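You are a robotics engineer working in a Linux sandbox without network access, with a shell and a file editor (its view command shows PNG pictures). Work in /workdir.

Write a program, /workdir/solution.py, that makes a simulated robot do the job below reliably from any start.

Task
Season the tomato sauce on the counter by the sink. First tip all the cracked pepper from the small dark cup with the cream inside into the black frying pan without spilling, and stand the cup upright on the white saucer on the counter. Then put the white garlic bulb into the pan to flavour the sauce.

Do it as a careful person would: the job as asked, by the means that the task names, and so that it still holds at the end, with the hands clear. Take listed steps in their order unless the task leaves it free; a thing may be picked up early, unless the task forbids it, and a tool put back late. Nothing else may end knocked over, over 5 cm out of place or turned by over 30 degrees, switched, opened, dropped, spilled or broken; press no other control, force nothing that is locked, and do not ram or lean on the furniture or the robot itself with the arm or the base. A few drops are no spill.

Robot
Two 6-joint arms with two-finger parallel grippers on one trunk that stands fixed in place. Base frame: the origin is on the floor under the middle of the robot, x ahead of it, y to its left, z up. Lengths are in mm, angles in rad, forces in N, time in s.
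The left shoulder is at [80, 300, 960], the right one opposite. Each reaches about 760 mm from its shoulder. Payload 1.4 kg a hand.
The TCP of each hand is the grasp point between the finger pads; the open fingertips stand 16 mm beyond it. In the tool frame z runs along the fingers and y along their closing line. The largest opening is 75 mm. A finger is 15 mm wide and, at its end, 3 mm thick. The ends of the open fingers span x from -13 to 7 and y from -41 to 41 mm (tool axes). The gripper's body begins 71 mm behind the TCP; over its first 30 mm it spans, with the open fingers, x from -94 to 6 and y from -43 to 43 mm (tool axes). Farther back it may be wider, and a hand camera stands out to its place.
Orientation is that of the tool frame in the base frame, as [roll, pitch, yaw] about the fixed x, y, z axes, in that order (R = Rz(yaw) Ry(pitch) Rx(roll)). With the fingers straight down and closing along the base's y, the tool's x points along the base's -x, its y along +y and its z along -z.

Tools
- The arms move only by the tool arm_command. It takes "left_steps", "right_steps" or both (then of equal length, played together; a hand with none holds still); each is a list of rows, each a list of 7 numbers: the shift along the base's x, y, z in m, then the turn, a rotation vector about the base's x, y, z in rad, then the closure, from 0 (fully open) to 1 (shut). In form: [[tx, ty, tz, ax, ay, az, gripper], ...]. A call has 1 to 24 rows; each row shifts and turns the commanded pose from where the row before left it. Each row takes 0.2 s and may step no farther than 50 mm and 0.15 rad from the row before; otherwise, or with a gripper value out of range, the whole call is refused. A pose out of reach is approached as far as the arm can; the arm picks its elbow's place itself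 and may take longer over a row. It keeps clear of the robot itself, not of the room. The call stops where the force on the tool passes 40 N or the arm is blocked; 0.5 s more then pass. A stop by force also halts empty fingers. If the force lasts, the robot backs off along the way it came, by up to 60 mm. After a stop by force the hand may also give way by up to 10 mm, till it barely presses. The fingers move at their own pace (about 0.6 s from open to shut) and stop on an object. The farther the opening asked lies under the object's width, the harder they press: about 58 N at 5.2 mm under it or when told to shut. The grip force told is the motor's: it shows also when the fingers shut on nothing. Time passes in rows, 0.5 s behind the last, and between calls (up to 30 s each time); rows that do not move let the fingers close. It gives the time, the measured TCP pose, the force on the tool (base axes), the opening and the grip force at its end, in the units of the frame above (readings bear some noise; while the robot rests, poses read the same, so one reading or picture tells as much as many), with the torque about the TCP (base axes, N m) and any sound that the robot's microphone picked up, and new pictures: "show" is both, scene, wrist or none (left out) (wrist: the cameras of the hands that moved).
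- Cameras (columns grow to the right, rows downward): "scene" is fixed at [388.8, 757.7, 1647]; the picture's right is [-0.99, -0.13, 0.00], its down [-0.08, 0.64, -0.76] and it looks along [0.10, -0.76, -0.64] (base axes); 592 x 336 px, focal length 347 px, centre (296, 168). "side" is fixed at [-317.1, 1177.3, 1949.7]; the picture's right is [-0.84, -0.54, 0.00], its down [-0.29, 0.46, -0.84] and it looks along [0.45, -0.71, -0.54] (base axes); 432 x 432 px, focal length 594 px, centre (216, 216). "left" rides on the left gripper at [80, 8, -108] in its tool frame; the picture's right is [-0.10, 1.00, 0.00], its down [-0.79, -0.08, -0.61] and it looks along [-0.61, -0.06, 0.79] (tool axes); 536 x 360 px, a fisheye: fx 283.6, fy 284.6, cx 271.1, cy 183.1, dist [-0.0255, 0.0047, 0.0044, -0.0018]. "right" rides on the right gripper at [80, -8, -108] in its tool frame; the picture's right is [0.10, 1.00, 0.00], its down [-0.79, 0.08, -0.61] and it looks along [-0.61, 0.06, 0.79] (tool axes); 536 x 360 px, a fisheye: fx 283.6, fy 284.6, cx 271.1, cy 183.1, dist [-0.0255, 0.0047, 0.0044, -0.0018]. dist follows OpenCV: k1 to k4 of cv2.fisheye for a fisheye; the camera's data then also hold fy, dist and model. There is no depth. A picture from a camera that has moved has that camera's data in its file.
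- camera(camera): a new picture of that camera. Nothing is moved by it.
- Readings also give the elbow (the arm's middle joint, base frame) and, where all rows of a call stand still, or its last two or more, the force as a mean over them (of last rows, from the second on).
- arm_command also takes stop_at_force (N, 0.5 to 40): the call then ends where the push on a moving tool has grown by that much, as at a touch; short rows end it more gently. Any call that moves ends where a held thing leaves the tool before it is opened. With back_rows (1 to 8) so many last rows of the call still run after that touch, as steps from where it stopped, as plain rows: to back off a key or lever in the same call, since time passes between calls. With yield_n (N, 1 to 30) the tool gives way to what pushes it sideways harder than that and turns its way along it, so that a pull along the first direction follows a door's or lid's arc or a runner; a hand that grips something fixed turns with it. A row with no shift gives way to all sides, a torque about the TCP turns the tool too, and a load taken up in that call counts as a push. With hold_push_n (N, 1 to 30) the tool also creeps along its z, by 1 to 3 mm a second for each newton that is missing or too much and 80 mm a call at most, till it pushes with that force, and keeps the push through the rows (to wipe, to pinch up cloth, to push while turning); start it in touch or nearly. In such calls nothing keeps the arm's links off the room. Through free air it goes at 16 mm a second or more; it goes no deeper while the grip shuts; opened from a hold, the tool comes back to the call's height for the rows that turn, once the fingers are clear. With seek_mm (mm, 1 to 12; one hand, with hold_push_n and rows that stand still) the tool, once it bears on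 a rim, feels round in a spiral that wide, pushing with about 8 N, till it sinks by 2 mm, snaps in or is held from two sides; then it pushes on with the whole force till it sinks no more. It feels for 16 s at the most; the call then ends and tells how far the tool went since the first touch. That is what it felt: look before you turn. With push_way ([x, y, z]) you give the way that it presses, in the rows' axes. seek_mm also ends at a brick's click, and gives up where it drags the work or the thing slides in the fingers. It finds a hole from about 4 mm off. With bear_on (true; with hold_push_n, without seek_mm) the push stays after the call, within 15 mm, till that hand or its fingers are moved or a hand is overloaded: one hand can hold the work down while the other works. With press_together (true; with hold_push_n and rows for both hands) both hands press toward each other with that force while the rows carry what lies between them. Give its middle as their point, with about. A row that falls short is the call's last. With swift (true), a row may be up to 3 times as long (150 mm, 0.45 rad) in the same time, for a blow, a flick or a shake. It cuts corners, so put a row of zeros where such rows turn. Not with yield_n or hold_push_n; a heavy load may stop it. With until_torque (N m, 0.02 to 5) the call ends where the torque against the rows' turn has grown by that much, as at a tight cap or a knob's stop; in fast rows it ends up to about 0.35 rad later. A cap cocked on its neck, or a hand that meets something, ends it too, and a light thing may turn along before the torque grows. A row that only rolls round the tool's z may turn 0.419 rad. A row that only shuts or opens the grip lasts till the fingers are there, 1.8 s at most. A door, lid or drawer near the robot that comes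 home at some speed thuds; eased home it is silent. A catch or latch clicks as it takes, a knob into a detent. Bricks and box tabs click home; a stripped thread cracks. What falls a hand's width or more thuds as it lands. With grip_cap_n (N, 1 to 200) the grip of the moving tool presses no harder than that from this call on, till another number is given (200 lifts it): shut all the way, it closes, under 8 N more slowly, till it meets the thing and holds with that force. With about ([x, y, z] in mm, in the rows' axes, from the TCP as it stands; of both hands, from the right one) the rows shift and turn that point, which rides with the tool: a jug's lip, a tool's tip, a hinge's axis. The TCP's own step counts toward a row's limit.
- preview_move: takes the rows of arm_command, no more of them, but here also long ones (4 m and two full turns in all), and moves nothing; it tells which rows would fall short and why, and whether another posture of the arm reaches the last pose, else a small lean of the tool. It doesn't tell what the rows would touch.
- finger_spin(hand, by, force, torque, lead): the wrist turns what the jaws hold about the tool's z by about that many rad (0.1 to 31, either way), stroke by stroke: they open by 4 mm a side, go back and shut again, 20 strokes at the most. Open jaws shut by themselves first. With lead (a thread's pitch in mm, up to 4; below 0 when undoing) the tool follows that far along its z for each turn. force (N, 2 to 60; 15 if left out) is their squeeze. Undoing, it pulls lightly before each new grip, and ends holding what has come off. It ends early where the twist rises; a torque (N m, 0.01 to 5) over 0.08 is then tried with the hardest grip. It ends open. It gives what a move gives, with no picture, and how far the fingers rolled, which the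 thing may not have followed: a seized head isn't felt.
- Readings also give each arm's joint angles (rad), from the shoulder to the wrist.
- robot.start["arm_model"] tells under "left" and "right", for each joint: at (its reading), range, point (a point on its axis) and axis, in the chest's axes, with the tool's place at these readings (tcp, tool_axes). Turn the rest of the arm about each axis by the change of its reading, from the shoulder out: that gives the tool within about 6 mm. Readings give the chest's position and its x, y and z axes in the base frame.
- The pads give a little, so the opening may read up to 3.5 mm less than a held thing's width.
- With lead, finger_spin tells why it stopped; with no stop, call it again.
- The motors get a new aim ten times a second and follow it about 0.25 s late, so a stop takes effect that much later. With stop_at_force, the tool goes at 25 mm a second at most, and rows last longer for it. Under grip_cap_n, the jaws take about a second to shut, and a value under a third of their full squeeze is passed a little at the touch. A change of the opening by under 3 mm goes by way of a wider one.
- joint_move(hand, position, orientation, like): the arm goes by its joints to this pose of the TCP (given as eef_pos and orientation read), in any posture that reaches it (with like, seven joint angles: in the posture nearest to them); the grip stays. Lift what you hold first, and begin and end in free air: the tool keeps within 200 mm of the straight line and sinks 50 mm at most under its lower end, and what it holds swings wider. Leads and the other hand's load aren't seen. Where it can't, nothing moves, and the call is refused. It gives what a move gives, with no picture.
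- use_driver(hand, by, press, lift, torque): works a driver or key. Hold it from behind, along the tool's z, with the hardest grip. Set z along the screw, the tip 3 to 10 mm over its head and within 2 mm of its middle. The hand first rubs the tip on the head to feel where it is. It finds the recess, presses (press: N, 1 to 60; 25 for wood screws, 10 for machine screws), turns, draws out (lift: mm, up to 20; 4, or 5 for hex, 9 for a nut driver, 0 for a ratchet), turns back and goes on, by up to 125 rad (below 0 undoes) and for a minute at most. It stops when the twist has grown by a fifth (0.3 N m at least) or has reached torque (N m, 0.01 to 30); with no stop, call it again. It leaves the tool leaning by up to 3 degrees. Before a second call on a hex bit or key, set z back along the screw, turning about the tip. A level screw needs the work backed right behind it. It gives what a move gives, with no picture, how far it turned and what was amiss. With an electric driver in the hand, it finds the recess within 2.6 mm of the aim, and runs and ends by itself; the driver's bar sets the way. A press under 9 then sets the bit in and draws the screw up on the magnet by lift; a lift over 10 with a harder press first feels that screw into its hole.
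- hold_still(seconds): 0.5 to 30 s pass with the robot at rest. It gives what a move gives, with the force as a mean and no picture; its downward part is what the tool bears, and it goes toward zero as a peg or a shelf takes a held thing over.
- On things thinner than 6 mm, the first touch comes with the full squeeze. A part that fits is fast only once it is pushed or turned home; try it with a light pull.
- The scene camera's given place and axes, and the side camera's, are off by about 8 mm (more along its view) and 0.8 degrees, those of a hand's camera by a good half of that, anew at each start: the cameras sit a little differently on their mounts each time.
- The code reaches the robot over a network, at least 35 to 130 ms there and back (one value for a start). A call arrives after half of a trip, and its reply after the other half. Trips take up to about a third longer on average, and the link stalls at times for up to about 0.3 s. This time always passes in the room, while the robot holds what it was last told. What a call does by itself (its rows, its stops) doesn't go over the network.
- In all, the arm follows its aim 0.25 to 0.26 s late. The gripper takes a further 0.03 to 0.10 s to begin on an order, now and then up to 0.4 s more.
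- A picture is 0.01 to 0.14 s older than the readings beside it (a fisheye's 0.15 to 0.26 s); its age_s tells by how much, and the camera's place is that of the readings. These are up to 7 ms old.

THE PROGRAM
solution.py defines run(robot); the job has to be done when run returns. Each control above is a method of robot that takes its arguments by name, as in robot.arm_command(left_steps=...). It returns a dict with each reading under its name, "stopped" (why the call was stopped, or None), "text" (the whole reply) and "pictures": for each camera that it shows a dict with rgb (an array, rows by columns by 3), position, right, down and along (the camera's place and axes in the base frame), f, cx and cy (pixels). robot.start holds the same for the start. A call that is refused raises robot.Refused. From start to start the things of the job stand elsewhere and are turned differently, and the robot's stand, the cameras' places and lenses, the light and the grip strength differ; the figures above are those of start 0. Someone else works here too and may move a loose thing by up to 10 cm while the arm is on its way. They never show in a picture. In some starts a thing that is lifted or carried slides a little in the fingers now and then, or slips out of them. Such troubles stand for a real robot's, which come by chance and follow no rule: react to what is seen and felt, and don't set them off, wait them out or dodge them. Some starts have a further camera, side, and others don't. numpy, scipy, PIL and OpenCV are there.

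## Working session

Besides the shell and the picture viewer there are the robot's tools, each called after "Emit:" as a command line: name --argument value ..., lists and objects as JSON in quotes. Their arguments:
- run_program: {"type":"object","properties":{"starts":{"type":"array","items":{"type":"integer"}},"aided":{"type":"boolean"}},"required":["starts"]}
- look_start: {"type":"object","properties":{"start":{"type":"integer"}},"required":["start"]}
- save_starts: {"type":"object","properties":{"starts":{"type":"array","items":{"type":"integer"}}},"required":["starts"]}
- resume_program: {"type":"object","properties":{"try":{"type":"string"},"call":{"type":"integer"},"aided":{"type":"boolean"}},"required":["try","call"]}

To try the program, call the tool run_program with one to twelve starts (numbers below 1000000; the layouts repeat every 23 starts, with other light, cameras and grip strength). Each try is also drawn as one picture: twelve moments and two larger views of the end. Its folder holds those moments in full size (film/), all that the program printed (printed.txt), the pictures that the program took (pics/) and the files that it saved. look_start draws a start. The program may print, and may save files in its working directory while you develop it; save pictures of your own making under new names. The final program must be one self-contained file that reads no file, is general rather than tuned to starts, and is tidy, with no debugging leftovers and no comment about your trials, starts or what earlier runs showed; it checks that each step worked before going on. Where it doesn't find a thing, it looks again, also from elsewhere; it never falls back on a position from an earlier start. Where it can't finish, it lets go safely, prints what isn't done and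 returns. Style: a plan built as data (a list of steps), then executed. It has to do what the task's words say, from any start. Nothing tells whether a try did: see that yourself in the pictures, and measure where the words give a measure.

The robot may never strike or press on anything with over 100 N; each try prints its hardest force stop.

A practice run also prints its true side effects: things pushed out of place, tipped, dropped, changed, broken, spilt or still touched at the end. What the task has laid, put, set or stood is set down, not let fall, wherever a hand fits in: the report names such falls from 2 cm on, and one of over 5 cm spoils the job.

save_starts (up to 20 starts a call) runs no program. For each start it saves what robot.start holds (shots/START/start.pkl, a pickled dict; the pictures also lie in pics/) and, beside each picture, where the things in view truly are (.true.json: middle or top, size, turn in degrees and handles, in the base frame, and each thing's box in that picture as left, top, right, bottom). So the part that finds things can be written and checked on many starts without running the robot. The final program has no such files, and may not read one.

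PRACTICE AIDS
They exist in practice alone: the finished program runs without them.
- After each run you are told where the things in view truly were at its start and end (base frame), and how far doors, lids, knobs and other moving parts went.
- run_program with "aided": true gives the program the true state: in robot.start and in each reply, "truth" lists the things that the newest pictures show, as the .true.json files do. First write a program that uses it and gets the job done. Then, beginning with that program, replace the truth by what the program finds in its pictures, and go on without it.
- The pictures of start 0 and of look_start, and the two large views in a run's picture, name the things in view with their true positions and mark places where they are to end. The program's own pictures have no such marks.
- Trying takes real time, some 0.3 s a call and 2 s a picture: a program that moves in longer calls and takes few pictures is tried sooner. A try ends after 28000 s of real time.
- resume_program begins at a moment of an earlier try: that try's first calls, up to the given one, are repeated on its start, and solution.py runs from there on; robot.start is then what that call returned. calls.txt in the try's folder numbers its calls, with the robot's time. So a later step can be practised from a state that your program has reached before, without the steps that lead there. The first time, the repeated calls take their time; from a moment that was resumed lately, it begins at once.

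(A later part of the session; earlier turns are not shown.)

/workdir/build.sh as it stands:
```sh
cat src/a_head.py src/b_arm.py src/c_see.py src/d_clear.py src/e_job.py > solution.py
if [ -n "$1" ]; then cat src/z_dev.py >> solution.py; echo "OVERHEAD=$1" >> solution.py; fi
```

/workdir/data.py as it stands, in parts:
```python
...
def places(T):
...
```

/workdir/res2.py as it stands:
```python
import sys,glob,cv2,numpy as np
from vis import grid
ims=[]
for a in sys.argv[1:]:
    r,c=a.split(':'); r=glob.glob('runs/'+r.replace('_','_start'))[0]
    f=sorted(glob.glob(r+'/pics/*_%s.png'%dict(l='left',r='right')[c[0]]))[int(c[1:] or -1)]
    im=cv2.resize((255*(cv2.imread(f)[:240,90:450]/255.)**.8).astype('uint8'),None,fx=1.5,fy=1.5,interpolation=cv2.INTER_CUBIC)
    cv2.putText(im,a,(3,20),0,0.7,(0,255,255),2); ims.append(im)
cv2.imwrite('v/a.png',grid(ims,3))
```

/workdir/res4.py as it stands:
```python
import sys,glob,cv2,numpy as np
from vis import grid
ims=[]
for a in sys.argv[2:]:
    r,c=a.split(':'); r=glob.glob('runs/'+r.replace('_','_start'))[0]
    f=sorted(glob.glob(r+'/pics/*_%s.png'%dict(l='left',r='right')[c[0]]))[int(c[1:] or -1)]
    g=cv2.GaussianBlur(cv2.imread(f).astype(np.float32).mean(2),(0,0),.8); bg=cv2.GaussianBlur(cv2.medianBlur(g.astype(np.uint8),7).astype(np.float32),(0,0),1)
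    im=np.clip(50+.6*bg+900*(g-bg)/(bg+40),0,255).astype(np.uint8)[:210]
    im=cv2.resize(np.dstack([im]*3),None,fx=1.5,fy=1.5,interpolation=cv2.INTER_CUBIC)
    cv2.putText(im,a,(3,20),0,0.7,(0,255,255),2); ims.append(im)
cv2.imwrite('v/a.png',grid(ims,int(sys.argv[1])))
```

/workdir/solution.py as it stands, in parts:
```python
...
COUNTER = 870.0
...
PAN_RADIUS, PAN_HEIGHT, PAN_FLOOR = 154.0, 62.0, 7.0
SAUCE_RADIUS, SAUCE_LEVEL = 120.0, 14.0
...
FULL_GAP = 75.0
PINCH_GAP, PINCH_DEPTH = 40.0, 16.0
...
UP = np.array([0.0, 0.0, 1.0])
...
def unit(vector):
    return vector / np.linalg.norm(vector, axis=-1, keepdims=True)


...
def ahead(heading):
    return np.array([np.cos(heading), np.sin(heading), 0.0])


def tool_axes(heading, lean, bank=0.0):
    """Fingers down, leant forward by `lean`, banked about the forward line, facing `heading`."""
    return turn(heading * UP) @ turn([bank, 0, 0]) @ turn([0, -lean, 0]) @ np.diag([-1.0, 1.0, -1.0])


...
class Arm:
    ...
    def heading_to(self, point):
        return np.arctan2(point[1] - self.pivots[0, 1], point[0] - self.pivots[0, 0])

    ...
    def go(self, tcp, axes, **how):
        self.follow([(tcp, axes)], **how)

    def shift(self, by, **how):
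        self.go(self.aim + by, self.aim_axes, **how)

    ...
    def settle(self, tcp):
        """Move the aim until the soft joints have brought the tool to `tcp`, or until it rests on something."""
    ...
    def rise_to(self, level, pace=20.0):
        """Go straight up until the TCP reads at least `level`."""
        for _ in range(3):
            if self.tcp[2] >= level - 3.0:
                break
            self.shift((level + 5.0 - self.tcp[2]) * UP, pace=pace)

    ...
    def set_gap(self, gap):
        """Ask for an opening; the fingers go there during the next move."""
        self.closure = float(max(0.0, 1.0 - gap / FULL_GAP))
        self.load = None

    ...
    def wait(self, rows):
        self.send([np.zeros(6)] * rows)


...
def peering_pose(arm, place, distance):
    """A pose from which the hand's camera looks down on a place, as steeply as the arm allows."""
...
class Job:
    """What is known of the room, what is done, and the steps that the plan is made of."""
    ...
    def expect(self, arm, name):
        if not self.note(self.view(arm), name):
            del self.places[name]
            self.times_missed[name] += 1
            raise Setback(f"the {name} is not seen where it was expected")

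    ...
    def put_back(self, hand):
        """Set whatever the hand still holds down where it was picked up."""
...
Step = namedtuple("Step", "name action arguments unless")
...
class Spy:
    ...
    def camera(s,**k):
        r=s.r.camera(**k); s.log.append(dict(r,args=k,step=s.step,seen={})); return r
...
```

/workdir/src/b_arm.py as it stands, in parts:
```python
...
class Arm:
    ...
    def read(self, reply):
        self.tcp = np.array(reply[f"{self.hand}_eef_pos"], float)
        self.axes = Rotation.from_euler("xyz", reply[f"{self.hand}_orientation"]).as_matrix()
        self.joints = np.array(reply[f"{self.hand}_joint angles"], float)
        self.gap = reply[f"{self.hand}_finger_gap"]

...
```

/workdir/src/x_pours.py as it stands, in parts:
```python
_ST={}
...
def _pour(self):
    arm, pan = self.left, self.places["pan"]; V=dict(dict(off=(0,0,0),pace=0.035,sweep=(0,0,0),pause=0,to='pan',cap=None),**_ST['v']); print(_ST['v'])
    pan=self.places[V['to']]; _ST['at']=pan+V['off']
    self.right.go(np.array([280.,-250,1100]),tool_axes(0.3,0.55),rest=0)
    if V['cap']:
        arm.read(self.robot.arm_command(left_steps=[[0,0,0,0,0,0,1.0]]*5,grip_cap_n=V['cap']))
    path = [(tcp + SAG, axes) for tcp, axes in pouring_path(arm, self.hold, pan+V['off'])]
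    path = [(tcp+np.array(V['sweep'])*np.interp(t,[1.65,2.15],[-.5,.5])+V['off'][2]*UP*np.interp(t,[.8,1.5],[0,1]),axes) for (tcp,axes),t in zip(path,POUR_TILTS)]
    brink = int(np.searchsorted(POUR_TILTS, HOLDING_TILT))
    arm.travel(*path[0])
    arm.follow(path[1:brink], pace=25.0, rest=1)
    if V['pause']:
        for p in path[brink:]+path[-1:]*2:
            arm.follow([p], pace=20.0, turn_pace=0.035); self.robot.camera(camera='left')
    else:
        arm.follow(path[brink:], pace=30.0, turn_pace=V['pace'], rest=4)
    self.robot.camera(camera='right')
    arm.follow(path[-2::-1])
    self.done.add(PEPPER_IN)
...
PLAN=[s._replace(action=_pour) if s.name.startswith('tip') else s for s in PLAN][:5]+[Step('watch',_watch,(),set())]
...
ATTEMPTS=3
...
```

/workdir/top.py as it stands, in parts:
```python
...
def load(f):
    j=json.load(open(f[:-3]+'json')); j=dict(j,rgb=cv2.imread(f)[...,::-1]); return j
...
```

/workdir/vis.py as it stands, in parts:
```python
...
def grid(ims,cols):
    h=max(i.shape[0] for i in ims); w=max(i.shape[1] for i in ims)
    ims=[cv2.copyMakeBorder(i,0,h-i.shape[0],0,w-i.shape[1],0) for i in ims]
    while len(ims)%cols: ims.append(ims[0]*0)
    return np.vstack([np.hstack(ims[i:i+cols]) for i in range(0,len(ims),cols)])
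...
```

```bash
cd /workdir && cat > src/x_var.py <<'EOF'

_P0=PLAN
def _steady(self):
    arm=self.right; pan=self.places['pan']; d=unit(np.array([-0.75,-0.66,0]))
    arm.go(*peering_pose(arm, pan+90*d, 130.0), rest=2); self.expect(arm,'pan'); pan=self.places['pan']
    arm.set_gap(0.0); ax=tool_axes(0.6,0.25)
    p=pan+140*d+(PAN_HEIGHT-SAUCE_LEVEL+35)*UP
    arm.go(p,ax,rest=2); arm.settle(p)
    for k in range(14):
        z=arm.tcp[2]; arm.shift(-5*UP); print(round(z-arm.tcp[2],1),end=' ')
        if k>2 and z-arm.tcp[2]<1.5: break
    arm.shift(-6*UP); self.robot.camera(camera='right')
def _unsteady(self):
    self.right.wait(15); self.right.rise_to(COUNTER+140); self.right.set_gap(75)
def _watch2(self):
    self.right.go(*peering_pose(self.right, self.places["pan"]+[-15,0,0], 100.0), rest=24)
    self.right.wait(15)
    self.robot.camera(camera='right'); self.left.wait(5); self.robot.camera(camera='right')
_run3=_run2
def _run2(robot):
    global PLAN,PINCH_DEPTH,ATTEMPTS
    v=_ST['v']; PLAN=list(_P0); PINCH_DEPTH=v.get('depth',16.); ATTEMPTS=2
    if v.get('delay'): robot.hold_still(seconds=v['delay'])
    if v.get('steady'): PLAN.insert(3,Step('steady',_steady,(),set())); PLAN.insert(5,Step('unsteady',_unsteady,(),set()))
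    if v.get('garlic'): PLAN=[Step('a',Job.locate,("right","pan","garlic"),set()),Step('b',Job.pick_garlic,(),set()),Step('c',Job.add_garlic,(),set()),Step('d',_watch2,(),set())]
    _run3(robot)
EOF
sed -i "s/    self.right.go(np.array(\[280.,-250,1100\])/    if not V.get('steady'): self.right.go(np.array([280.,-250,1100])/" src/x_pours.py
sh build.sh 0; cat src/x_pours.py src/x_var.py >> solution.py; echo '_VAR={8:dict(garlic=1),10:dict(off=(25,-35,0),steady=1),2:dict(off=(25,-35,0),steady=1),19:dict(off=(25,-35,0),depth=10.,delay=3.3),14:dict(off=(25,-35,0),depth=21.,delay=1.7)}' >> solution.py
```

```text
(no output)
```

Emit:
run_program --starts '[146,125,140,134,129]' --aided true

```text
start 146: the program ran to its end; ended at 46 s after 27 calls; force stops 0; side effects: none; picture: runs/031_start146/film.png
truly, at the start (base frame, mm): pepper cup middle [594.0, 190.0, 895.0], turned 127.0 degrees; frying pan middle [590.0, -162.0, 928.0], turned -35.0 degrees; saucer middle [410.0, 178.0, 882.0], turned -90.0 degrees; garlic bulb middle [470.0, -302.0, 896.0], turned -90.0 degrees; dishwasher start button middle [312.0, -280.0, 751.0], slid to -0.0 (shut 0.0, open 2.0)
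truly, at the end (base frame, mm): pepper cup middle [594.0, 190.0, 895.0], turned 127.0 degrees; frying pan middle [590.0, -162.0, 928.0], turned -35.0 degrees; saucer middle [410.0, 178.0, 882.0], turned -90.0 degrees; garlic bulb middle [450.0, -111.0, 906.0], turned 39.0 degrees; dishwasher program dial middle [303.0, 0.0, 757.0], turned to 0.0 degrees (shut 0.0, open 240.0); dishwasher power button middle [312.0, 60.0, 751.0], slid to -0.0 (shut 0.0, open 2.0); dishwasher start button middle [312.0, -280.0, 751.0], slid to -0.0 (shut 0.0, open 2.0)
truly, parts that move: dishwasher start button slides from 0 (shut) to 2 (open) mm: -0 at the start, -0 to -0 on the way, -0 at the end; dishwasher program dial turns from 0 (shut) to 240 (open) degrees: 0 at the start, 0 to 0 on the way, 0 at the end; dishwasher power button slides from 0 (shut) to 2 (open) mm: -0 at the start, -0 to -0 on the way, -0 at the end

start 125: the program ran to its end; ended at 70 s after 47 calls; force stops 0; side effects: pepper cup is still touched; picture: runs/031_start125/film.png
truly, at the start (base frame, mm): pepper cup middle [538.0, 214.0, 895.0], turned -87.0 degrees; frying pan middle [554.0, -170.0, 928.0], turned -35.0 degrees; saucer middle [374.0, 170.0, 882.0], turned -90.0 degrees; garlic bulb middle [434.0, -310.0, 896.0], turned -90.0 degrees; sponge middle [650.0, 280.0, 886.0]; dishwasher program dial middle [303.0, -50.0, 757.0], turned to 0.0 degrees (shut 0.0, open 240.0)
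truly, at the end (base frame, mm): pepper cup middle [364.0, 140.0, 1012.0], turned -103.0 degrees; frying pan middle [554.0, -171.0, 928.0], turned -35.0 degrees; saucer middle [374.0, 170.0, 882.0], turned -90.0 degrees; garlic bulb middle [434.0, -310.0, 896.0], turned -90.0 degrees; sponge middle [650.0, 280.0, 886.0]; dish soap pump middle [804.0, 130.0, 1045.0], slid to -0.0 (shut 0.0, open 13.0); dish soap bottle middle [814.0, 130.0, 941.0], turned -90.0 degrees
truly, parts that move: dishwasher program dial turns from 0 (shut) to 240 (open) degrees: 0 at the start, 0 to 0 on the way, 0 at the end; dish soap pump slides from 0 (shut) to 13 (open) mm: -0 at the start, -0 to -0 on the way, -0 at the end
5.7 4.3 3.7 4.4 4.8 4.8 3.6 3.8 3.6 4.4 3.6 5.8 4.0 4.4 {'off': (25, -35, 0), 'steady': 1}

start 140: the program ran to its end; ended at 72 s after 50 calls; force stops 0; side effects: pepper cup is still touched; picture: runs/031_start140/film.png
truly, at the start (base frame, mm): pepper cup middle [597.0, 177.0, 895.0], turned 101.0 degrees; frying pan middle [627.0, -170.0, 928.0], turned -35.0 degrees; saucer middle [447.0, 170.0, 882.0], turned -90.0 degrees; garlic bulb middle [507.0, -310.0, 896.0], turned -90.0 degrees; dishwasher start button middle [412.0, -330.0, 751.0], slid to -0.0 (shut 0.0, open 2.0); dishwasher program dial middle [403.0, -50.0, 757.0], turned to 0.0 degrees (shut 0.0, open 240.0); dishwasher power button middle [412.0, 10.0, 751.0], slid to -0.0 (shut 0.0, open 2.0); lower oven mode dial middle [384.0, -629.0, 989.0], turned to 0.0 degrees (shut 0.0, open 270.0); sponge middle [750.0, 280.0, 886.0]
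truly, at the end (base frame, mm): pepper cup middle [427.0, 133.0, 1014.0], turned 101.0 degrees; frying pan middle [627.0, -171.0, 928.0], turned -35.0 degrees; saucer middle [447.0, 170.0, 882.0], turned -90.0 degrees; garlic bulb middle [507.0, -310.0, 896.0], turned -90.0 degrees; dishwasher program dial middle [403.0, -50.0, 757.0], turned to 0.0 degrees (shut 0.0, open 240.0); sponge middle [750.0, 280.0, 886.0]; dish soap pump middle [877.0, 130.0, 1045.0], slid to -0.0 (shut 0.0, open 13.0)
truly, parts that move: dishwasher start button slides from 0 (shut) to 2 (open) mm: -0 at the start, -0 to -0 on the way, -0 at the end; dishwasher program dial turns from 0 (shut) to 240 (open) degrees: 0 at the start, 0 to 0 on the way, 0 at the end; dishwasher power button slides from 0 (shut) to 2 (open) mm: -0 at the start, -0 to -0 on the way, -0 at the end; lower oven mode dial turns from 0 (shut) to 270 (open) degrees: 0 at the start, 0 to 0 on the way, 0 at the end; dish soap pump slides from 0 (shut) to 13 (open) mm: -0 at the start, -0 to -0 on the way, -0 at the end
4.7 6.0 3.6 5.9 3.3 5.5 3.9 3.4 3.4 4.5 3.4 4.2 3.2 3.4 {'off': (25, -35, 0), 'steady': 1}

start 134: the program ran to its end; ended at 56 s after 30 calls; force stops 0; side effects: pepper cup is still touched; picture: runs/031_start134/film.png
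truly, at the start (base frame, mm): pepper cup middle [634.0, 178.0, 895.0], turned 165.0 degrees; frying pan middle [630.0, -170.0, 928.0], turned -35.0 degrees; saucer middle [450.0, 170.0, 882.0], turned -90.0 degrees; garlic bulb middle [510.0, -310.0, 896.0], turned -90.0 degrees; dishwasher start button middle [412.0, -330.0, 751.0], slid to -0.0 (shut 0.0, open 2.0); dishwasher program dial middle [403.0, -50.0, 757.0], turned to 0.0 degrees (shut 0.0, open 240.0); dishwasher power button middle [412.0, 10.0, 751.0], slid to -0.0 (shut 0.0, open 2.0); sponge middle [750.0, 280.0, 886.0]
truly, at the end (base frame, mm): pepper cup middle [430.0, 154.0, 1003.0], turned 166.0 degrees; frying pan middle [630.0, -170.0, 928.0], turned -35.0 degrees; saucer middle [450.0, 170.0, 882.0], turned -90.0 degrees; garlic bulb middle [510.0, -310.0, 896.0], turned -90.0 degrees; dishwasher program dial middle [403.0, -50.0, 757.0], turned to 0.0 degrees (shut 0.0, open 240.0); sponge middle [750.0, 280.0, 886.0]; dish soap pump middle [880.0, 130.0, 1045.0], slid to -0.0 (shut 0.0, open 13.0)
truly, parts that move: dishwasher start button slides from 0 (shut) to 2 (open) mm: -0 at the start, -0 to -0 on the way, -0 at the end; dishwasher program dial turns from 0 (shut) to 240 (open) degrees: 0 at the start, 0 to 0 on the way, 0 at the end; dishwasher power button slides from 0 (shut) to 2 (open) mm: -0 at the start, -0 to -0 on the way, -0 at the end; dish soap pump slides from 0 (shut) to 13 (open) mm: -0 at the start, -0 to -0 on the way, -0 at the end
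{'off': (25, -35, 0), 'depth': 10.0, 'delay': 3.3}

start 129: the program ran to its end; ended at 54 s after 30 calls; force stops 0; side effects: pepper cup is still touched; picture: runs/031_start129/film.png
truly, at the start (base frame, mm): pepper cup middle [592.0, 295.0, 895.0], turned 6.0 degrees; frying pan middle [596.0, -70.0, 928.0], turned -35.0 degrees; saucer middle [416.0, 270.0, 882.0], turned -90.0 degrees; garlic bulb middle [476.0, -210.0, 896.0], turned -90.0 degrees; dishwasher start button middle [362.0, -230.0, 751.0], slid to -0.0 (shut 0.0, open 2.0); dishwasher power button middle [362.0, 110.0, 751.0], slid to -0.0 (shut 0.0, open 2.0); dishwasher program dial middle [353.0, 50.0, 757.0], turned to 0.0 degrees (shut 0.0, open 240.0); lower oven mode dial middle [334.0, -529.0, 989.0], turned to 0.0 degrees (shut 0.0, open 270.0); sponge middle [700.0, 380.0, 886.0]
truly, at the end (base frame, mm): pepper cup middle [416.0, 239.0, 1013.0], turned 6.0 degrees; frying pan middle [596.0, -70.0, 928.0], turned -35.0 degrees; saucer middle [416.0, 270.0, 882.0], turned -90.0 degrees; garlic bulb middle [476.0, -210.0, 896.0], turned -90.0 degrees; dishwasher program dial middle [353.0, 50.0, 757.0], turned to 0.0 degrees (shut 0.0, open 240.0); sponge middle [700.0, 380.0, 886.0]; dish soap pump middle [846.0, 230.0, 1045.0], slid to -0.0 (shut 0.0, open 13.0); dish soap bottle middle [856.0, 230.0, 941.0], turned -90.0 degrees
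truly, parts that move: dishwasher start button slides from 0 (shut) to 2 (open) mm: -0 at the start, -0 to -0 on the way, -0 at the end; dishwasher power button slides from 0 (shut) to 2 (open) mm: -0 at the start, -0 to -0 on the way, -0 at the end; dishwasher program dial turns from 0 (shut) to 240 (open) degrees: 0 at the start, 0 to 0 on the way, 0 at the end; lower oven mode dial turns from 0 (shut) to 270 (open) degrees: 0 at the start, 0 to 0 on the way, 0 at the end; dish soap pump slides from 0 (shut) to 13 (open) mm: -0 at the start, -0 to -0 on the way, -0 at the end
{'off': (25, -35, 0), 'depth': 21.0, 'delay': 1.7}
```

```bash
cd /workdir; cat > churn.py <<'EOF'
import glob,sys,cv2,numpy as np
for r in sorted(glob.glob('runs/'+sys.argv[1]+'_*')):
    F=sorted(glob.glob(r+'/pics/*_right.png'))[-2:]
    a,b=[cv2.GaussianBlur(cv2.imread(f,0).astype(np.float32),(0,0),1) for f in F]
    print(r[5:],'%.3f'%np.abs(a/a.mean()-b/b.mean())[40:140,180:360].mean(),open(r+'/printed.txt').read().split('\n')[0][-100:])
EOF
python churn.py 031; python res2.py 031_146:r 031_125:r-4 031_125:r 031_140:r-4 031_140:r 031_134:r
```

```text
031_start125 0.114 5.7 4.3 3.7 4.4 4.8 4.8 3.6 3.8 3.6 4.4 3.6 5.8 4.0 4.4 {'off': (25, -35, 0), 'steady': 1}
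031_start129 0.130 {'off': (25, -35, 0), 'depth': 21.0, 'delay': 1.7}
031_start134 0.122 {'off': (25, -35, 0), 'depth': 10.0, 'delay': 3.3}
031_start140 0.102 4.7 6.0 3.6 5.9 3.3 5.5 3.9 3.4 3.4 4.5 3.4 4.2 3.2 3.4 {'off': (25, -35, 0), 'steady': 1}
031_start146 0.022 
```

View /workdir/v/a.png

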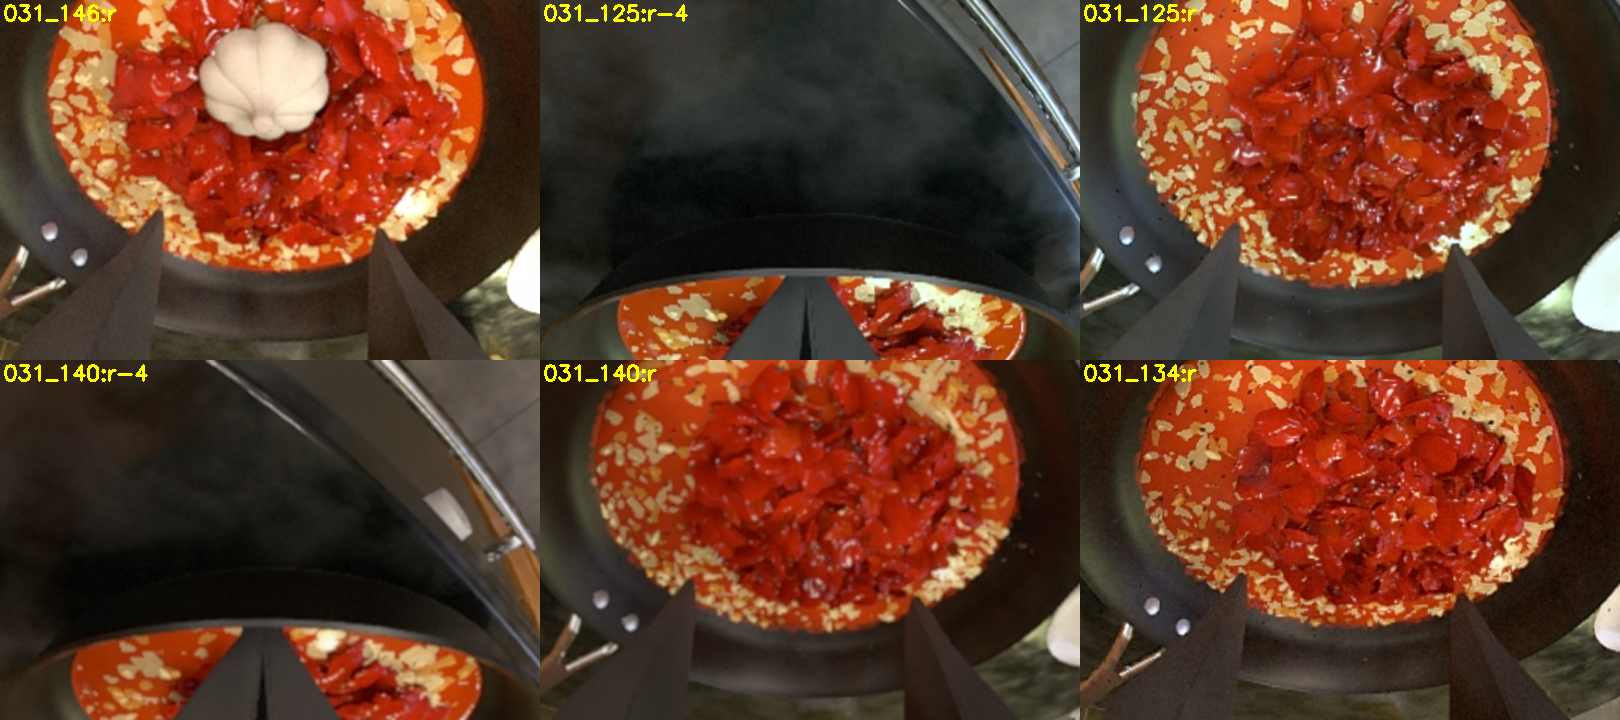

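```bash
cd /workdir && cat > src/x_survey.py <<'EOF'

def _watch(self):
    s=self.places["saucer"]
    self.put_back('left'); self.left.set_gap(FULL_GAP)
    p=s+[0,-95,0]
    self.left.go(*peering_pose(self.left, p+20*ahead(self.left.heading_to(p))+15*UP, 45),rest=2); self.robot.camera(camera='left')
PLAN[-1]=Step('watch',_watch,(),set())
ATTEMPTS=2
EOF
sh build.sh 0; cat src/x_pours.py src/x_survey.py >> solution.py; echo '_VAR={k:dict(to="saucer",off=(25,y,-25),pace=.06) for k,y in {8:-95,10:-105,14:-90,19:-80,2:-112}.items()}' >> solution.py
```

```text
(no output)
```

Emit:
run_program --starts '[146,125,129,134,140]' --aided true

```text
start 146: the program ran to its end; ended at 53 s after 32 calls; force stops 0; side effects: none; picture: runs/032_start146/film.png
truly, at the start (base frame, mm): pepper cup middle [594.0, 190.0, 895.0], turned 127.0 degrees; frying pan middle [590.0, -162.0, 928.0], turned -35.0 degrees; saucer middle [410.0, 178.0, 882.0], turned -90.0 degrees; garlic bulb middle [470.0, -302.0, 896.0], turned -90.0 degrees; dishwasher start button middle [312.0, -280.0, 751.0], slid to -0.0 (shut 0.0, open 2.0)
truly, at the end (base frame, mm): pepper cup middle [601.0, 186.0, 895.0], turned 143.0 degrees; frying pan middle [590.0, -162.0, 928.0], turned -35.0 degrees; saucer middle [410.0, 178.0, 882.0], turned -90.0 degrees; garlic bulb middle [470.0, -302.0, 896.0], turned -90.0 degrees; dishwasher power button middle [312.0, 60.0, 751.0], slid to -0.0 (shut 0.0, open 2.0); dishwasher program dial middle [303.0, 0.0, 757.0], turned to 0.0 degrees (shut 0.0, open 240.0); sponge middle [650.0, 330.0, 886.0]; lower oven mode dial middle [284.0, -579.0, 989.0], turned to 0.0 degrees (shut 0.0, open 270.0); dishwasher start button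 middle [312.0, -280.0, 751.0], slid to -0.0 (shut 0.0, open 2.0); dish soap pump middle [840.0, 138.0, 1045.0], slid to -0.0 (shut 0.0, open 13.0); dish soap bottle middle [850.0, 138.0, 941.0], turned -90.0 degrees
truly, parts that move: dishwasher start button slides from 0 (shut) to 2 (open) mm: -0 at the start, -0 to -0 on the way, -0 at the end; dishwasher power button slides from 0 (shut) to 2 (open) mm: -0 at the start, -0 to -0 on the way, -0 at the end; dishwasher program dial turns from 0 (shut) to 240 (open) degrees: 0 at the start, 0 to 0 on the way, 0 at the end; dish soap pump slides from 0 (shut) to 13 (open) mm: -0 at the start, -0 to -0 on the way, -0 at the end; lower oven mode dial turns from 0 (shut) to 270 (open) degrees: 0 at the start, 0 to 0 on the way, 0 at the end
{'to': 'saucer', 'off': (25, -95, -25), 'pace': 0.06}

start 125: the program ran to its end; ended at 54 s after 31 calls; force stops 0; side effects: none; picture: runs/032_start125/film.png
truly, at the start (base frame, mm): pepper cup middle [538.0, 214.0, 895.0], turned -87.0 degrees; frying pan middle [554.0, -170.0, 928.0], turned -35.0 degrees; saucer middle [374.0, 170.0, 882.0], turned -90.0 degrees; garlic bulb middle [434.0, -310.0, 896.0], turned -90.0 degrees; sponge middle [650.0, 280.0, 886.0]; dishwasher program dial middle [303.0, -50.0, 757.0], turned to 0.0 degrees (shut 0.0, open 240.0)
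truly, at the end (base frame, mm): pepper cup middle [541.0, 216.0, 895.0], turned -87.0 degrees; frying pan middle [554.0, -170.0, 928.0], turned -35.0 degrees; saucer middle [374.0, 170.0, 882.0], turned -90.0 degrees; garlic bulb middle [434.0, -310.0, 896.0], turned -90.0 degrees; dishwasher power button middle [312.0, 10.0, 751.0], slid to -0.0 (shut 0.0, open 2.0); dishwasher program dial middle [303.0, -50.0, 757.0], turned to 0.0 degrees (shut 0.0, open 240.0); sponge middle [650.0, 280.0, 886.0]; dishwasher start button middle [312.0, -330.0, 751.0], slid to -0.0 (shut 0.0, open 2.0); lower oven mode dial middle [284.0, -629.0, 989.0], turned to 0.0 degrees (shut 0.0, open 270.0); dish soap bottle middle [814.0, 130.0, 941.0], turned -90.0 degrees; dish soap pump middle [804.0, 130.0, 1045.0], slid to -0.0 (shut 0.0, open 13.0)
truly, parts that move: dishwasher program dial turns from 0 (shut) to 240 (open) degrees: 0 at the start, 0 to 0 on the way, 0 at the end; dish soap pump slides from 0 (shut) to 13 (open) mm: -0 at the start, -0 to -0 on the way, -0 at the end; dishwasher power button slides from 0 (shut) to 2 (open) mm: -0 at the start, -0 to -0 on the way, -0 at the end; dishwasher start button slides from 0 (shut) to 2 (open) mm: -0 at the start, -0 to -0 on the way, -0 at the end; lower oven mode dial turns from 0 (shut) to 270 (open) degrees: 0 at the start, 0 to 0 on the way, 0 at the end
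{'to': 'saucer', 'off': (25, -105, -25), 'pace': 0.06}

start 129: the program ran to its end; ended at 56 s after 35 calls; force stops 0; side effects: none; picture: runs/032_start129/film.png
truly, at the start (base frame, mm): pepper cup middle [592.0, 295.0, 895.0], turned 6.0 degrees; frying pan middle [596.0, -70.0, 928.0], turned -35.0 degrees; saucer middle [416.0, 270.0, 882.0], turned -90.0 degrees; garlic bulb middle [476.0, -210.0, 896.0], turned -90.0 degrees; dishwasher start button middle [362.0, -230.0, 751.0], slid to -0.0 (shut 0.0, open 2.0); dishwasher power button middle [362.0, 110.0, 751.0], slid to -0.0 (shut 0.0, open 2.0); dishwasher program dial middle [353.0, 50.0, 757.0], turned to 0.0 degrees (shut 0.0, open 240.0); lower oven mode dial middle [334.0, -529.0, 989.0], turned to 0.0 degrees (shut 0.0, open 270.0); sponge middle [700.0, 380.0, 886.0]
truly, at the end (base frame, mm): pepper cup middle [596.0, 300.0, 895.0], turned 12.0 degrees; frying pan middle [596.0, -70.0, 928.0], turned -35.0 degrees; saucer middle [416.0, 270.0, 882.0], turned -90.0 degrees; garlic bulb middle [476.0, -210.0, 896.0], turned -90.0 degrees; dishwasher power button middle [362.0, 110.0, 751.0], slid to -0.0 (shut 0.0, open 2.0); dishwasher program dial middle [353.0, 50.0, 757.0], turned to 0.0 degrees (shut 0.0, open 240.0); lower oven mode dial middle [334.0, -529.0, 989.0], turned to 0.0 degrees (shut 0.0, open 270.0); sponge middle [700.0, 380.0, 886.0]; dishwasher start button middle [362.0, -230.0, 751.0], slid to -0.0 (shut 0.0, open 2.0); dish soap pump middle [846.0, 230.0, 1045.0], slid to -0.0 (shut 0.0, open 13.0); dish soap bottle middle [856.0, 230.0, 941.0], turned -90.0 degrees
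truly, parts that move: dishwasher start button slides from 0 (shut) to 2 (open) mm: -0 at the start, -0 to -0 on the way, -0 at the end; dishwasher power button slides from 0 (shut) to 2 (open) mm: -0 at the start, -0 to -0 on the way, -0 at the end; dishwasher program dial turns from 0 (shut) to 240 (open) degrees: 0 at the start, 0 to 0 on the way, 0 at the end; lower oven mode dial turns from 0 (shut) to 270 (open) degrees: 0 at the start, 0 to 0 on the way, 0 at the end; dish soap pump slides from 0 (shut) to 13 (open) mm: -0 at the start, -0 to -0 on the way, -0 at the end
{'to': 'saucer', 'off': (25, -90, -25), 'pace': 0.06}

start 134: the program ran to its end; ended at 55 s after 33 calls; force stops 0; side effects: none; picture: runs/032_start134/film.png
truly, at the start (base frame, mm): pepper cup middle [634.0, 178.0, 895.0], turned 165.0 degrees; frying pan middle [630.0, -170.0, 928.0], turned -35.0 degrees; saucer middle [450.0, 170.0, 882.0], turned -90.0 degrees; garlic bulb middle [510.0, -310.0, 896.0], turned -90.0 degrees; dishwasher start button middle [412.0, -330.0, 751.0], slid to -0.0 (shut 0.0, open 2.0); dishwasher program dial middle [403.0, -50.0, 757.0], turned to 0.0 degrees (shut 0.0, open 240.0); dishwasher power button middle [412.0, 10.0, 751.0], slid to -0.0 (shut 0.0, open 2.0); sponge middle [750.0, 280.0, 886.0]
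truly, at the end (base frame, mm): pepper cup middle [648.0, 181.0, 895.0], turned 175.0 degrees; frying pan middle [630.0, -170.0, 928.0], turned -35.0 degrees; saucer middle [450.0, 170.0, 882.0], turned -90.0 degrees; garlic bulb middle [510.0, -310.0, 896.0], turned -90.0 degrees; dishwasher power button middle [412.0, 10.0, 751.0], slid to -0.0 (shut 0.0, open 2.0); dishwasher program dial middle [403.0, -50.0, 757.0], turned to 0.0 degrees (shut 0.0, open 240.0); sponge middle [750.0, 280.0, 886.0]; dishwasher start button middle [412.0, -330.0, 751.0], slid to -0.0 (shut 0.0, open 2.0); lower oven mode dial middle [384.0, -629.0, 989.0], turned to 0.0 degrees (shut 0.0, open 270.0); dish soap pump middle [880.0, 130.0, 1045.0], slid to -0.0 (shut 0.0, open 13.0); dish soap bottle middle [890.0, 130.0, 941.0], turned -90.0 degrees
truly, parts that move: dishwasher start button slides from 0 (shut) to 2 (open) mm: -0 at the start, -0 to -0 on the way, -0 at the end; dishwasher program dial turns from 0 (shut) to 240 (open) degrees: 0 at the start, 0 to 0 on the way, 0 at the end; dishwasher power button slides from 0 (shut) to 2 (open) mm: -0 at the start, -0 to -0 on the way, -0 at the end; dish soap pump slides from 0 (shut) to 13 (open) mm: -0 at the start, -0 to -0 on the way, -0 at the end; lower oven mode dial turns from 0 (shut) to 270 (open) degrees: 0 at the start, 0 to 0 on the way, 0 at the end
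{'to': 'saucer', 'off': (25, -80, -25), 'pace': 0.06}

start 140: the program ran to its end; ended at 56 s after 35 calls; force stops 0; side effects: none; picture: runs/032_start140/film.png
truly, at the start (base frame, mm): pepper cup middle [597.0, 177.0, 895.0], turned 101.0 degrees; frying pan middle [627.0, -170.0, 928.0], turned -35.0 degrees; saucer middle [447.0, 170.0, 882.0], turned -90.0 degrees; garlic bulb middle [507.0, -310.0, 896.0], turned -90.0 degrees; dishwasher start button middle [412.0, -330.0, 751.0], slid to -0.0 (shut 0.0, open 2.0); dishwasher program dial middle [403.0, -50.0, 757.0], turned to 0.0 degrees (shut 0.0, open 240.0); dishwasher power button middle [412.0, 10.0, 751.0], slid to -0.0 (shut 0.0, open 2.0); lower oven mode dial middle [384.0, -629.0, 989.0], turned to 0.0 degrees (shut 0.0, open 270.0); sponge middle [750.0, 280.0, 886.0]
truly, at the end (base frame, mm): pepper cup middle [602.0, 176.0, 895.0], turned 117.0 degrees; frying pan middle [627.0, -170.0, 928.0], turned -35.0 degrees; saucer middle [447.0, 170.0, 882.0], turned -90.0 degrees; garlic bulb middle [507.0, -310.0, 896.0], turned -90.0 degrees; dishwasher power button middle [412.0, 10.0, 751.0], slid to -0.0 (shut 0.0, open 2.0); dishwasher program dial middle [403.0, -50.0, 757.0], turned to 0.0 degrees (shut 0.0, open 240.0); sponge middle [750.0, 280.0, 886.0]; dishwasher start button middle [412.0, -330.0, 751.0], slid to -0.0 (shut 0.0, open 2.0); lower oven mode dial middle [384.0, -629.0, 989.0], turned to 0.0 degrees (shut 0.0, open 270.0); dish soap pump middle [877.0, 130.0, 1045.0], slid to -0.0 (shut 0.0, open 13.0); dish soap bottle middle [887.0, 130.0, 941.0], turned -90.0 degrees
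truly, parts that move: dishwasher start button slides from 0 (shut) to 2 (open) mm: -0 at the start, -0 to -0 on the way, -0 at the end; dishwasher program dial turns from 0 (shut) to 240 (open) degrees: 0 at the start, 0 to 0 on the way, 0 at the end; dishwasher power button slides from 0 (shut) to 2 (open) mm: -0 at the start, -0 to -0 on the way, -0 at the end; lower oven mode dial turns from 0 (shut) to 270 (open) degrees: 0 at the start, 0 to 0 on the way, 0 at the end; dish soap pump slides from 0 (shut) to 13 (open) mm: -0 at the start, -0 to -0 on the way, -0 at the end
{'to': 'saucer', 'off': (25, -112, -25), 'pace': 0.06}
```

```bash
cd /workdir; python res2.py 032_146:l 032_125:l 032_129:l 032_134:l 032_140:l
```

```text
(no output)
```

View /workdir/v/a.png

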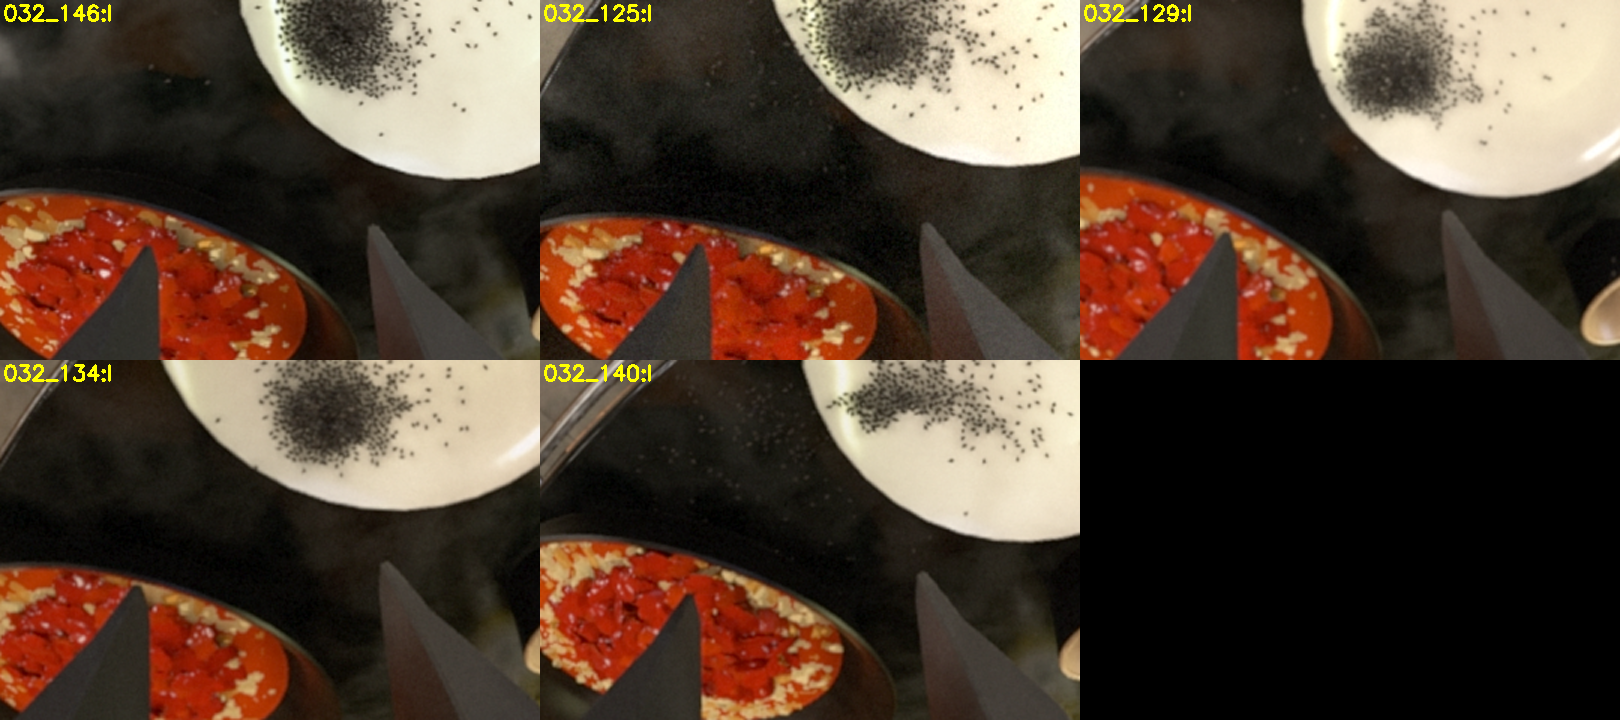

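```bash
cd /workdir && ls runs/030_start146/pics/*_left.png | xargs -n1 basename | tr '\n' ' '; python res4.py 2 030_146:l5 030_146:l6 030_146:l11 030_146:l12; python - <<'EOF'
import glob,os,re,json,numpy as np
S=[1,4,10,18,20,23,116,117,118,119,120,122,124,125,129,134,135,138,139,140,143,146,147]
C=[0,13,16,17,21,22,46,115,121,123,126,127,128,130,131,132,133,136,137,141,142,144,145,148]
for G in (S,C):
    out=[]
    for s in G:
        r=sorted(glob.glob(f'runs/*_start{s}'))[-1]
        side=os.path.exists(r+'/pics/000_side.png')
        j=json.load(open(r+'/pics/000_scene.json'))
        out.append(f"{s}:{'side' if side else '-'}")
    print(*out)
EOF
```

```text
000_left.png 002_left.png 007_left.png 012_left.png 016_left.png 039_left.png 045_left.png 049_left.png 054_left.png 058_left.png 062_left.png 075_left.png 081_left.png 087_left.png 091_left.png 097_left.png 100_left.png 113_left.png 1:side 4:side 10:side 18:side 20:side 23:side 116:side 117:side 118:side 119:side 120:side 122:side 124:side 125:side 129:side 134:side 135:side 138:side 139:side 140:side 143:side 146:side 147:side
0:side 13:side 16:side 17:side 21:side 22:side 46:side 115:side 121:side 123:side 126:side 127:side 128:side 130:side 131:side 132:side 133:side 136:side 137:side 141:side 142:side 144:side 145:side 148:side
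```

View /workdir/v/a.png

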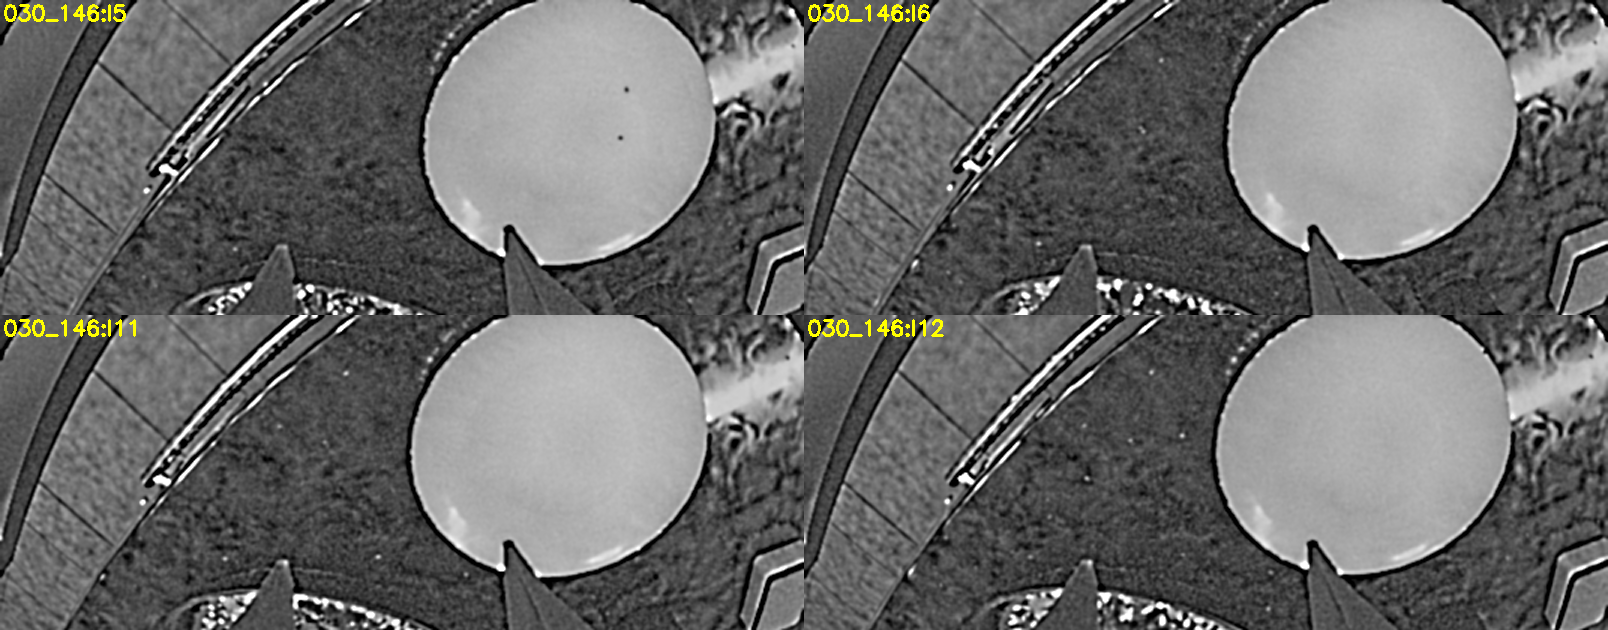

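```bash
cd /workdir && python - <<'EOF'
import cv2,glob,numpy as np
from vis import grid
ims=[]
for n in ('038','044','080','112'):
    im=cv2.imread(f'runs/030_start146/pics/{n}_right.png')[105:290,130:380]
    im=cv2.resize((255*(im/255.)**.75).astype('uint8'),None,fx=3.1,fy=3.1,interpolation=cv2.INTER_CUBIC); cv2.putText(im,n,(3,20),0,0.7,(0,255,255),2); ims.append(im)
cv2.imwrite('v/a.png',grid(ims,2))
EOF
```

```text
(no output)
```

View /workdir/v/a.png

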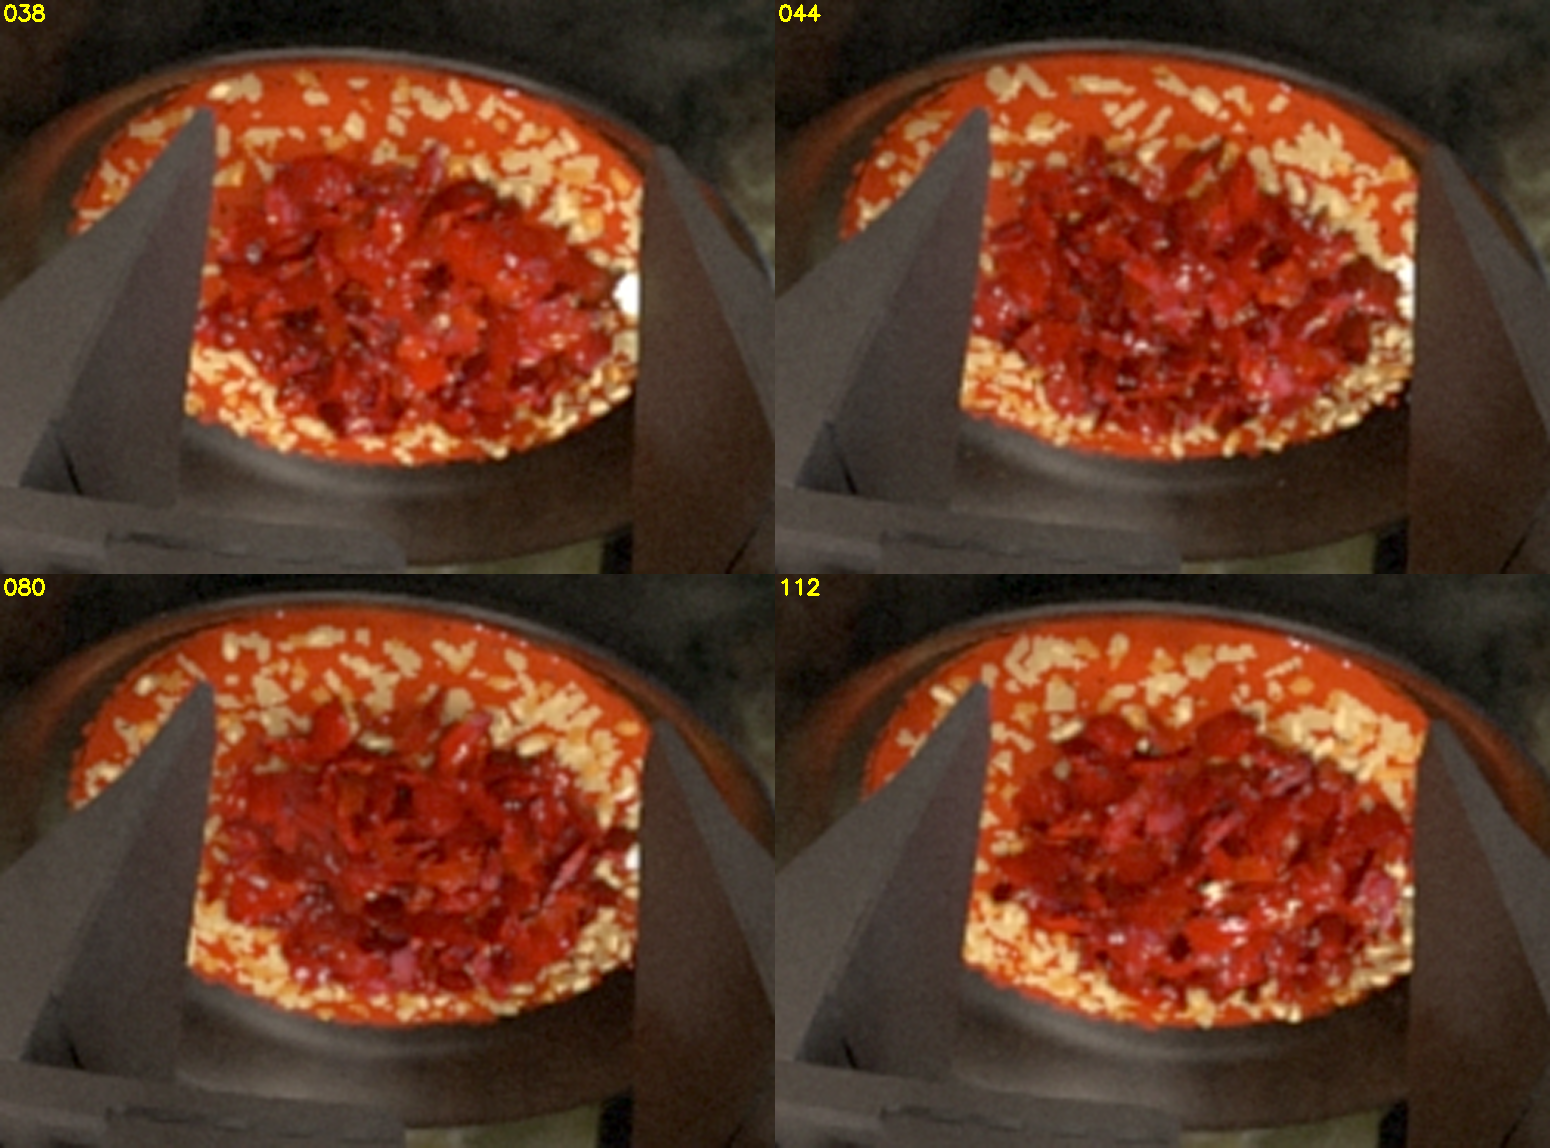

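```bash
cd /workdir && cat > src/x_var.py <<'EOF'

_P0=PLAN
def _dip(self):
    arm=self.right; pan=self.places['pan']
    arm.go(*peering_pose(arm, pan, 110.0), rest=2); self.expect(arm,'pan'); pan=self.places['pan']
    arm.set_gap(0.0); ax=arm.aim_axes
    p=pan+[-30,0,60]
    arm.go(p,ax,rest=2); arm.shift(-52*UP,pace=10,rest=2); arm.shift(120*UP)
    arm.set_gap(75); _watch2(self)
def _watch2(self):
    self.right.go(*peering_pose(self.right, self.places["pan"]+[-15,0,0], 100.0), rest=2)
    for k in range(5): self.robot.camera(camera='right'); self.left.wait(8)
_run3=_run2
def _run2(robot):
    global PLAN,PINCH_DEPTH,ATTEMPTS
    v=_ST['v']; PLAN=list(_P0); PINCH_DEPTH=v.get('depth',16.); ATTEMPTS=2
    if v.get('dip'): PLAN.insert(2,Step('dip',_dip,(),set()))
    _run3(robot)
EOF
sh build.sh 0; cat src/x_pours.py src/x_var.py >> solution.py; echo '_VAR={k:dict(off=(25,-35,0),dip=1) for k in range(23)}' >> solution.py
```

```text
(no output)
```

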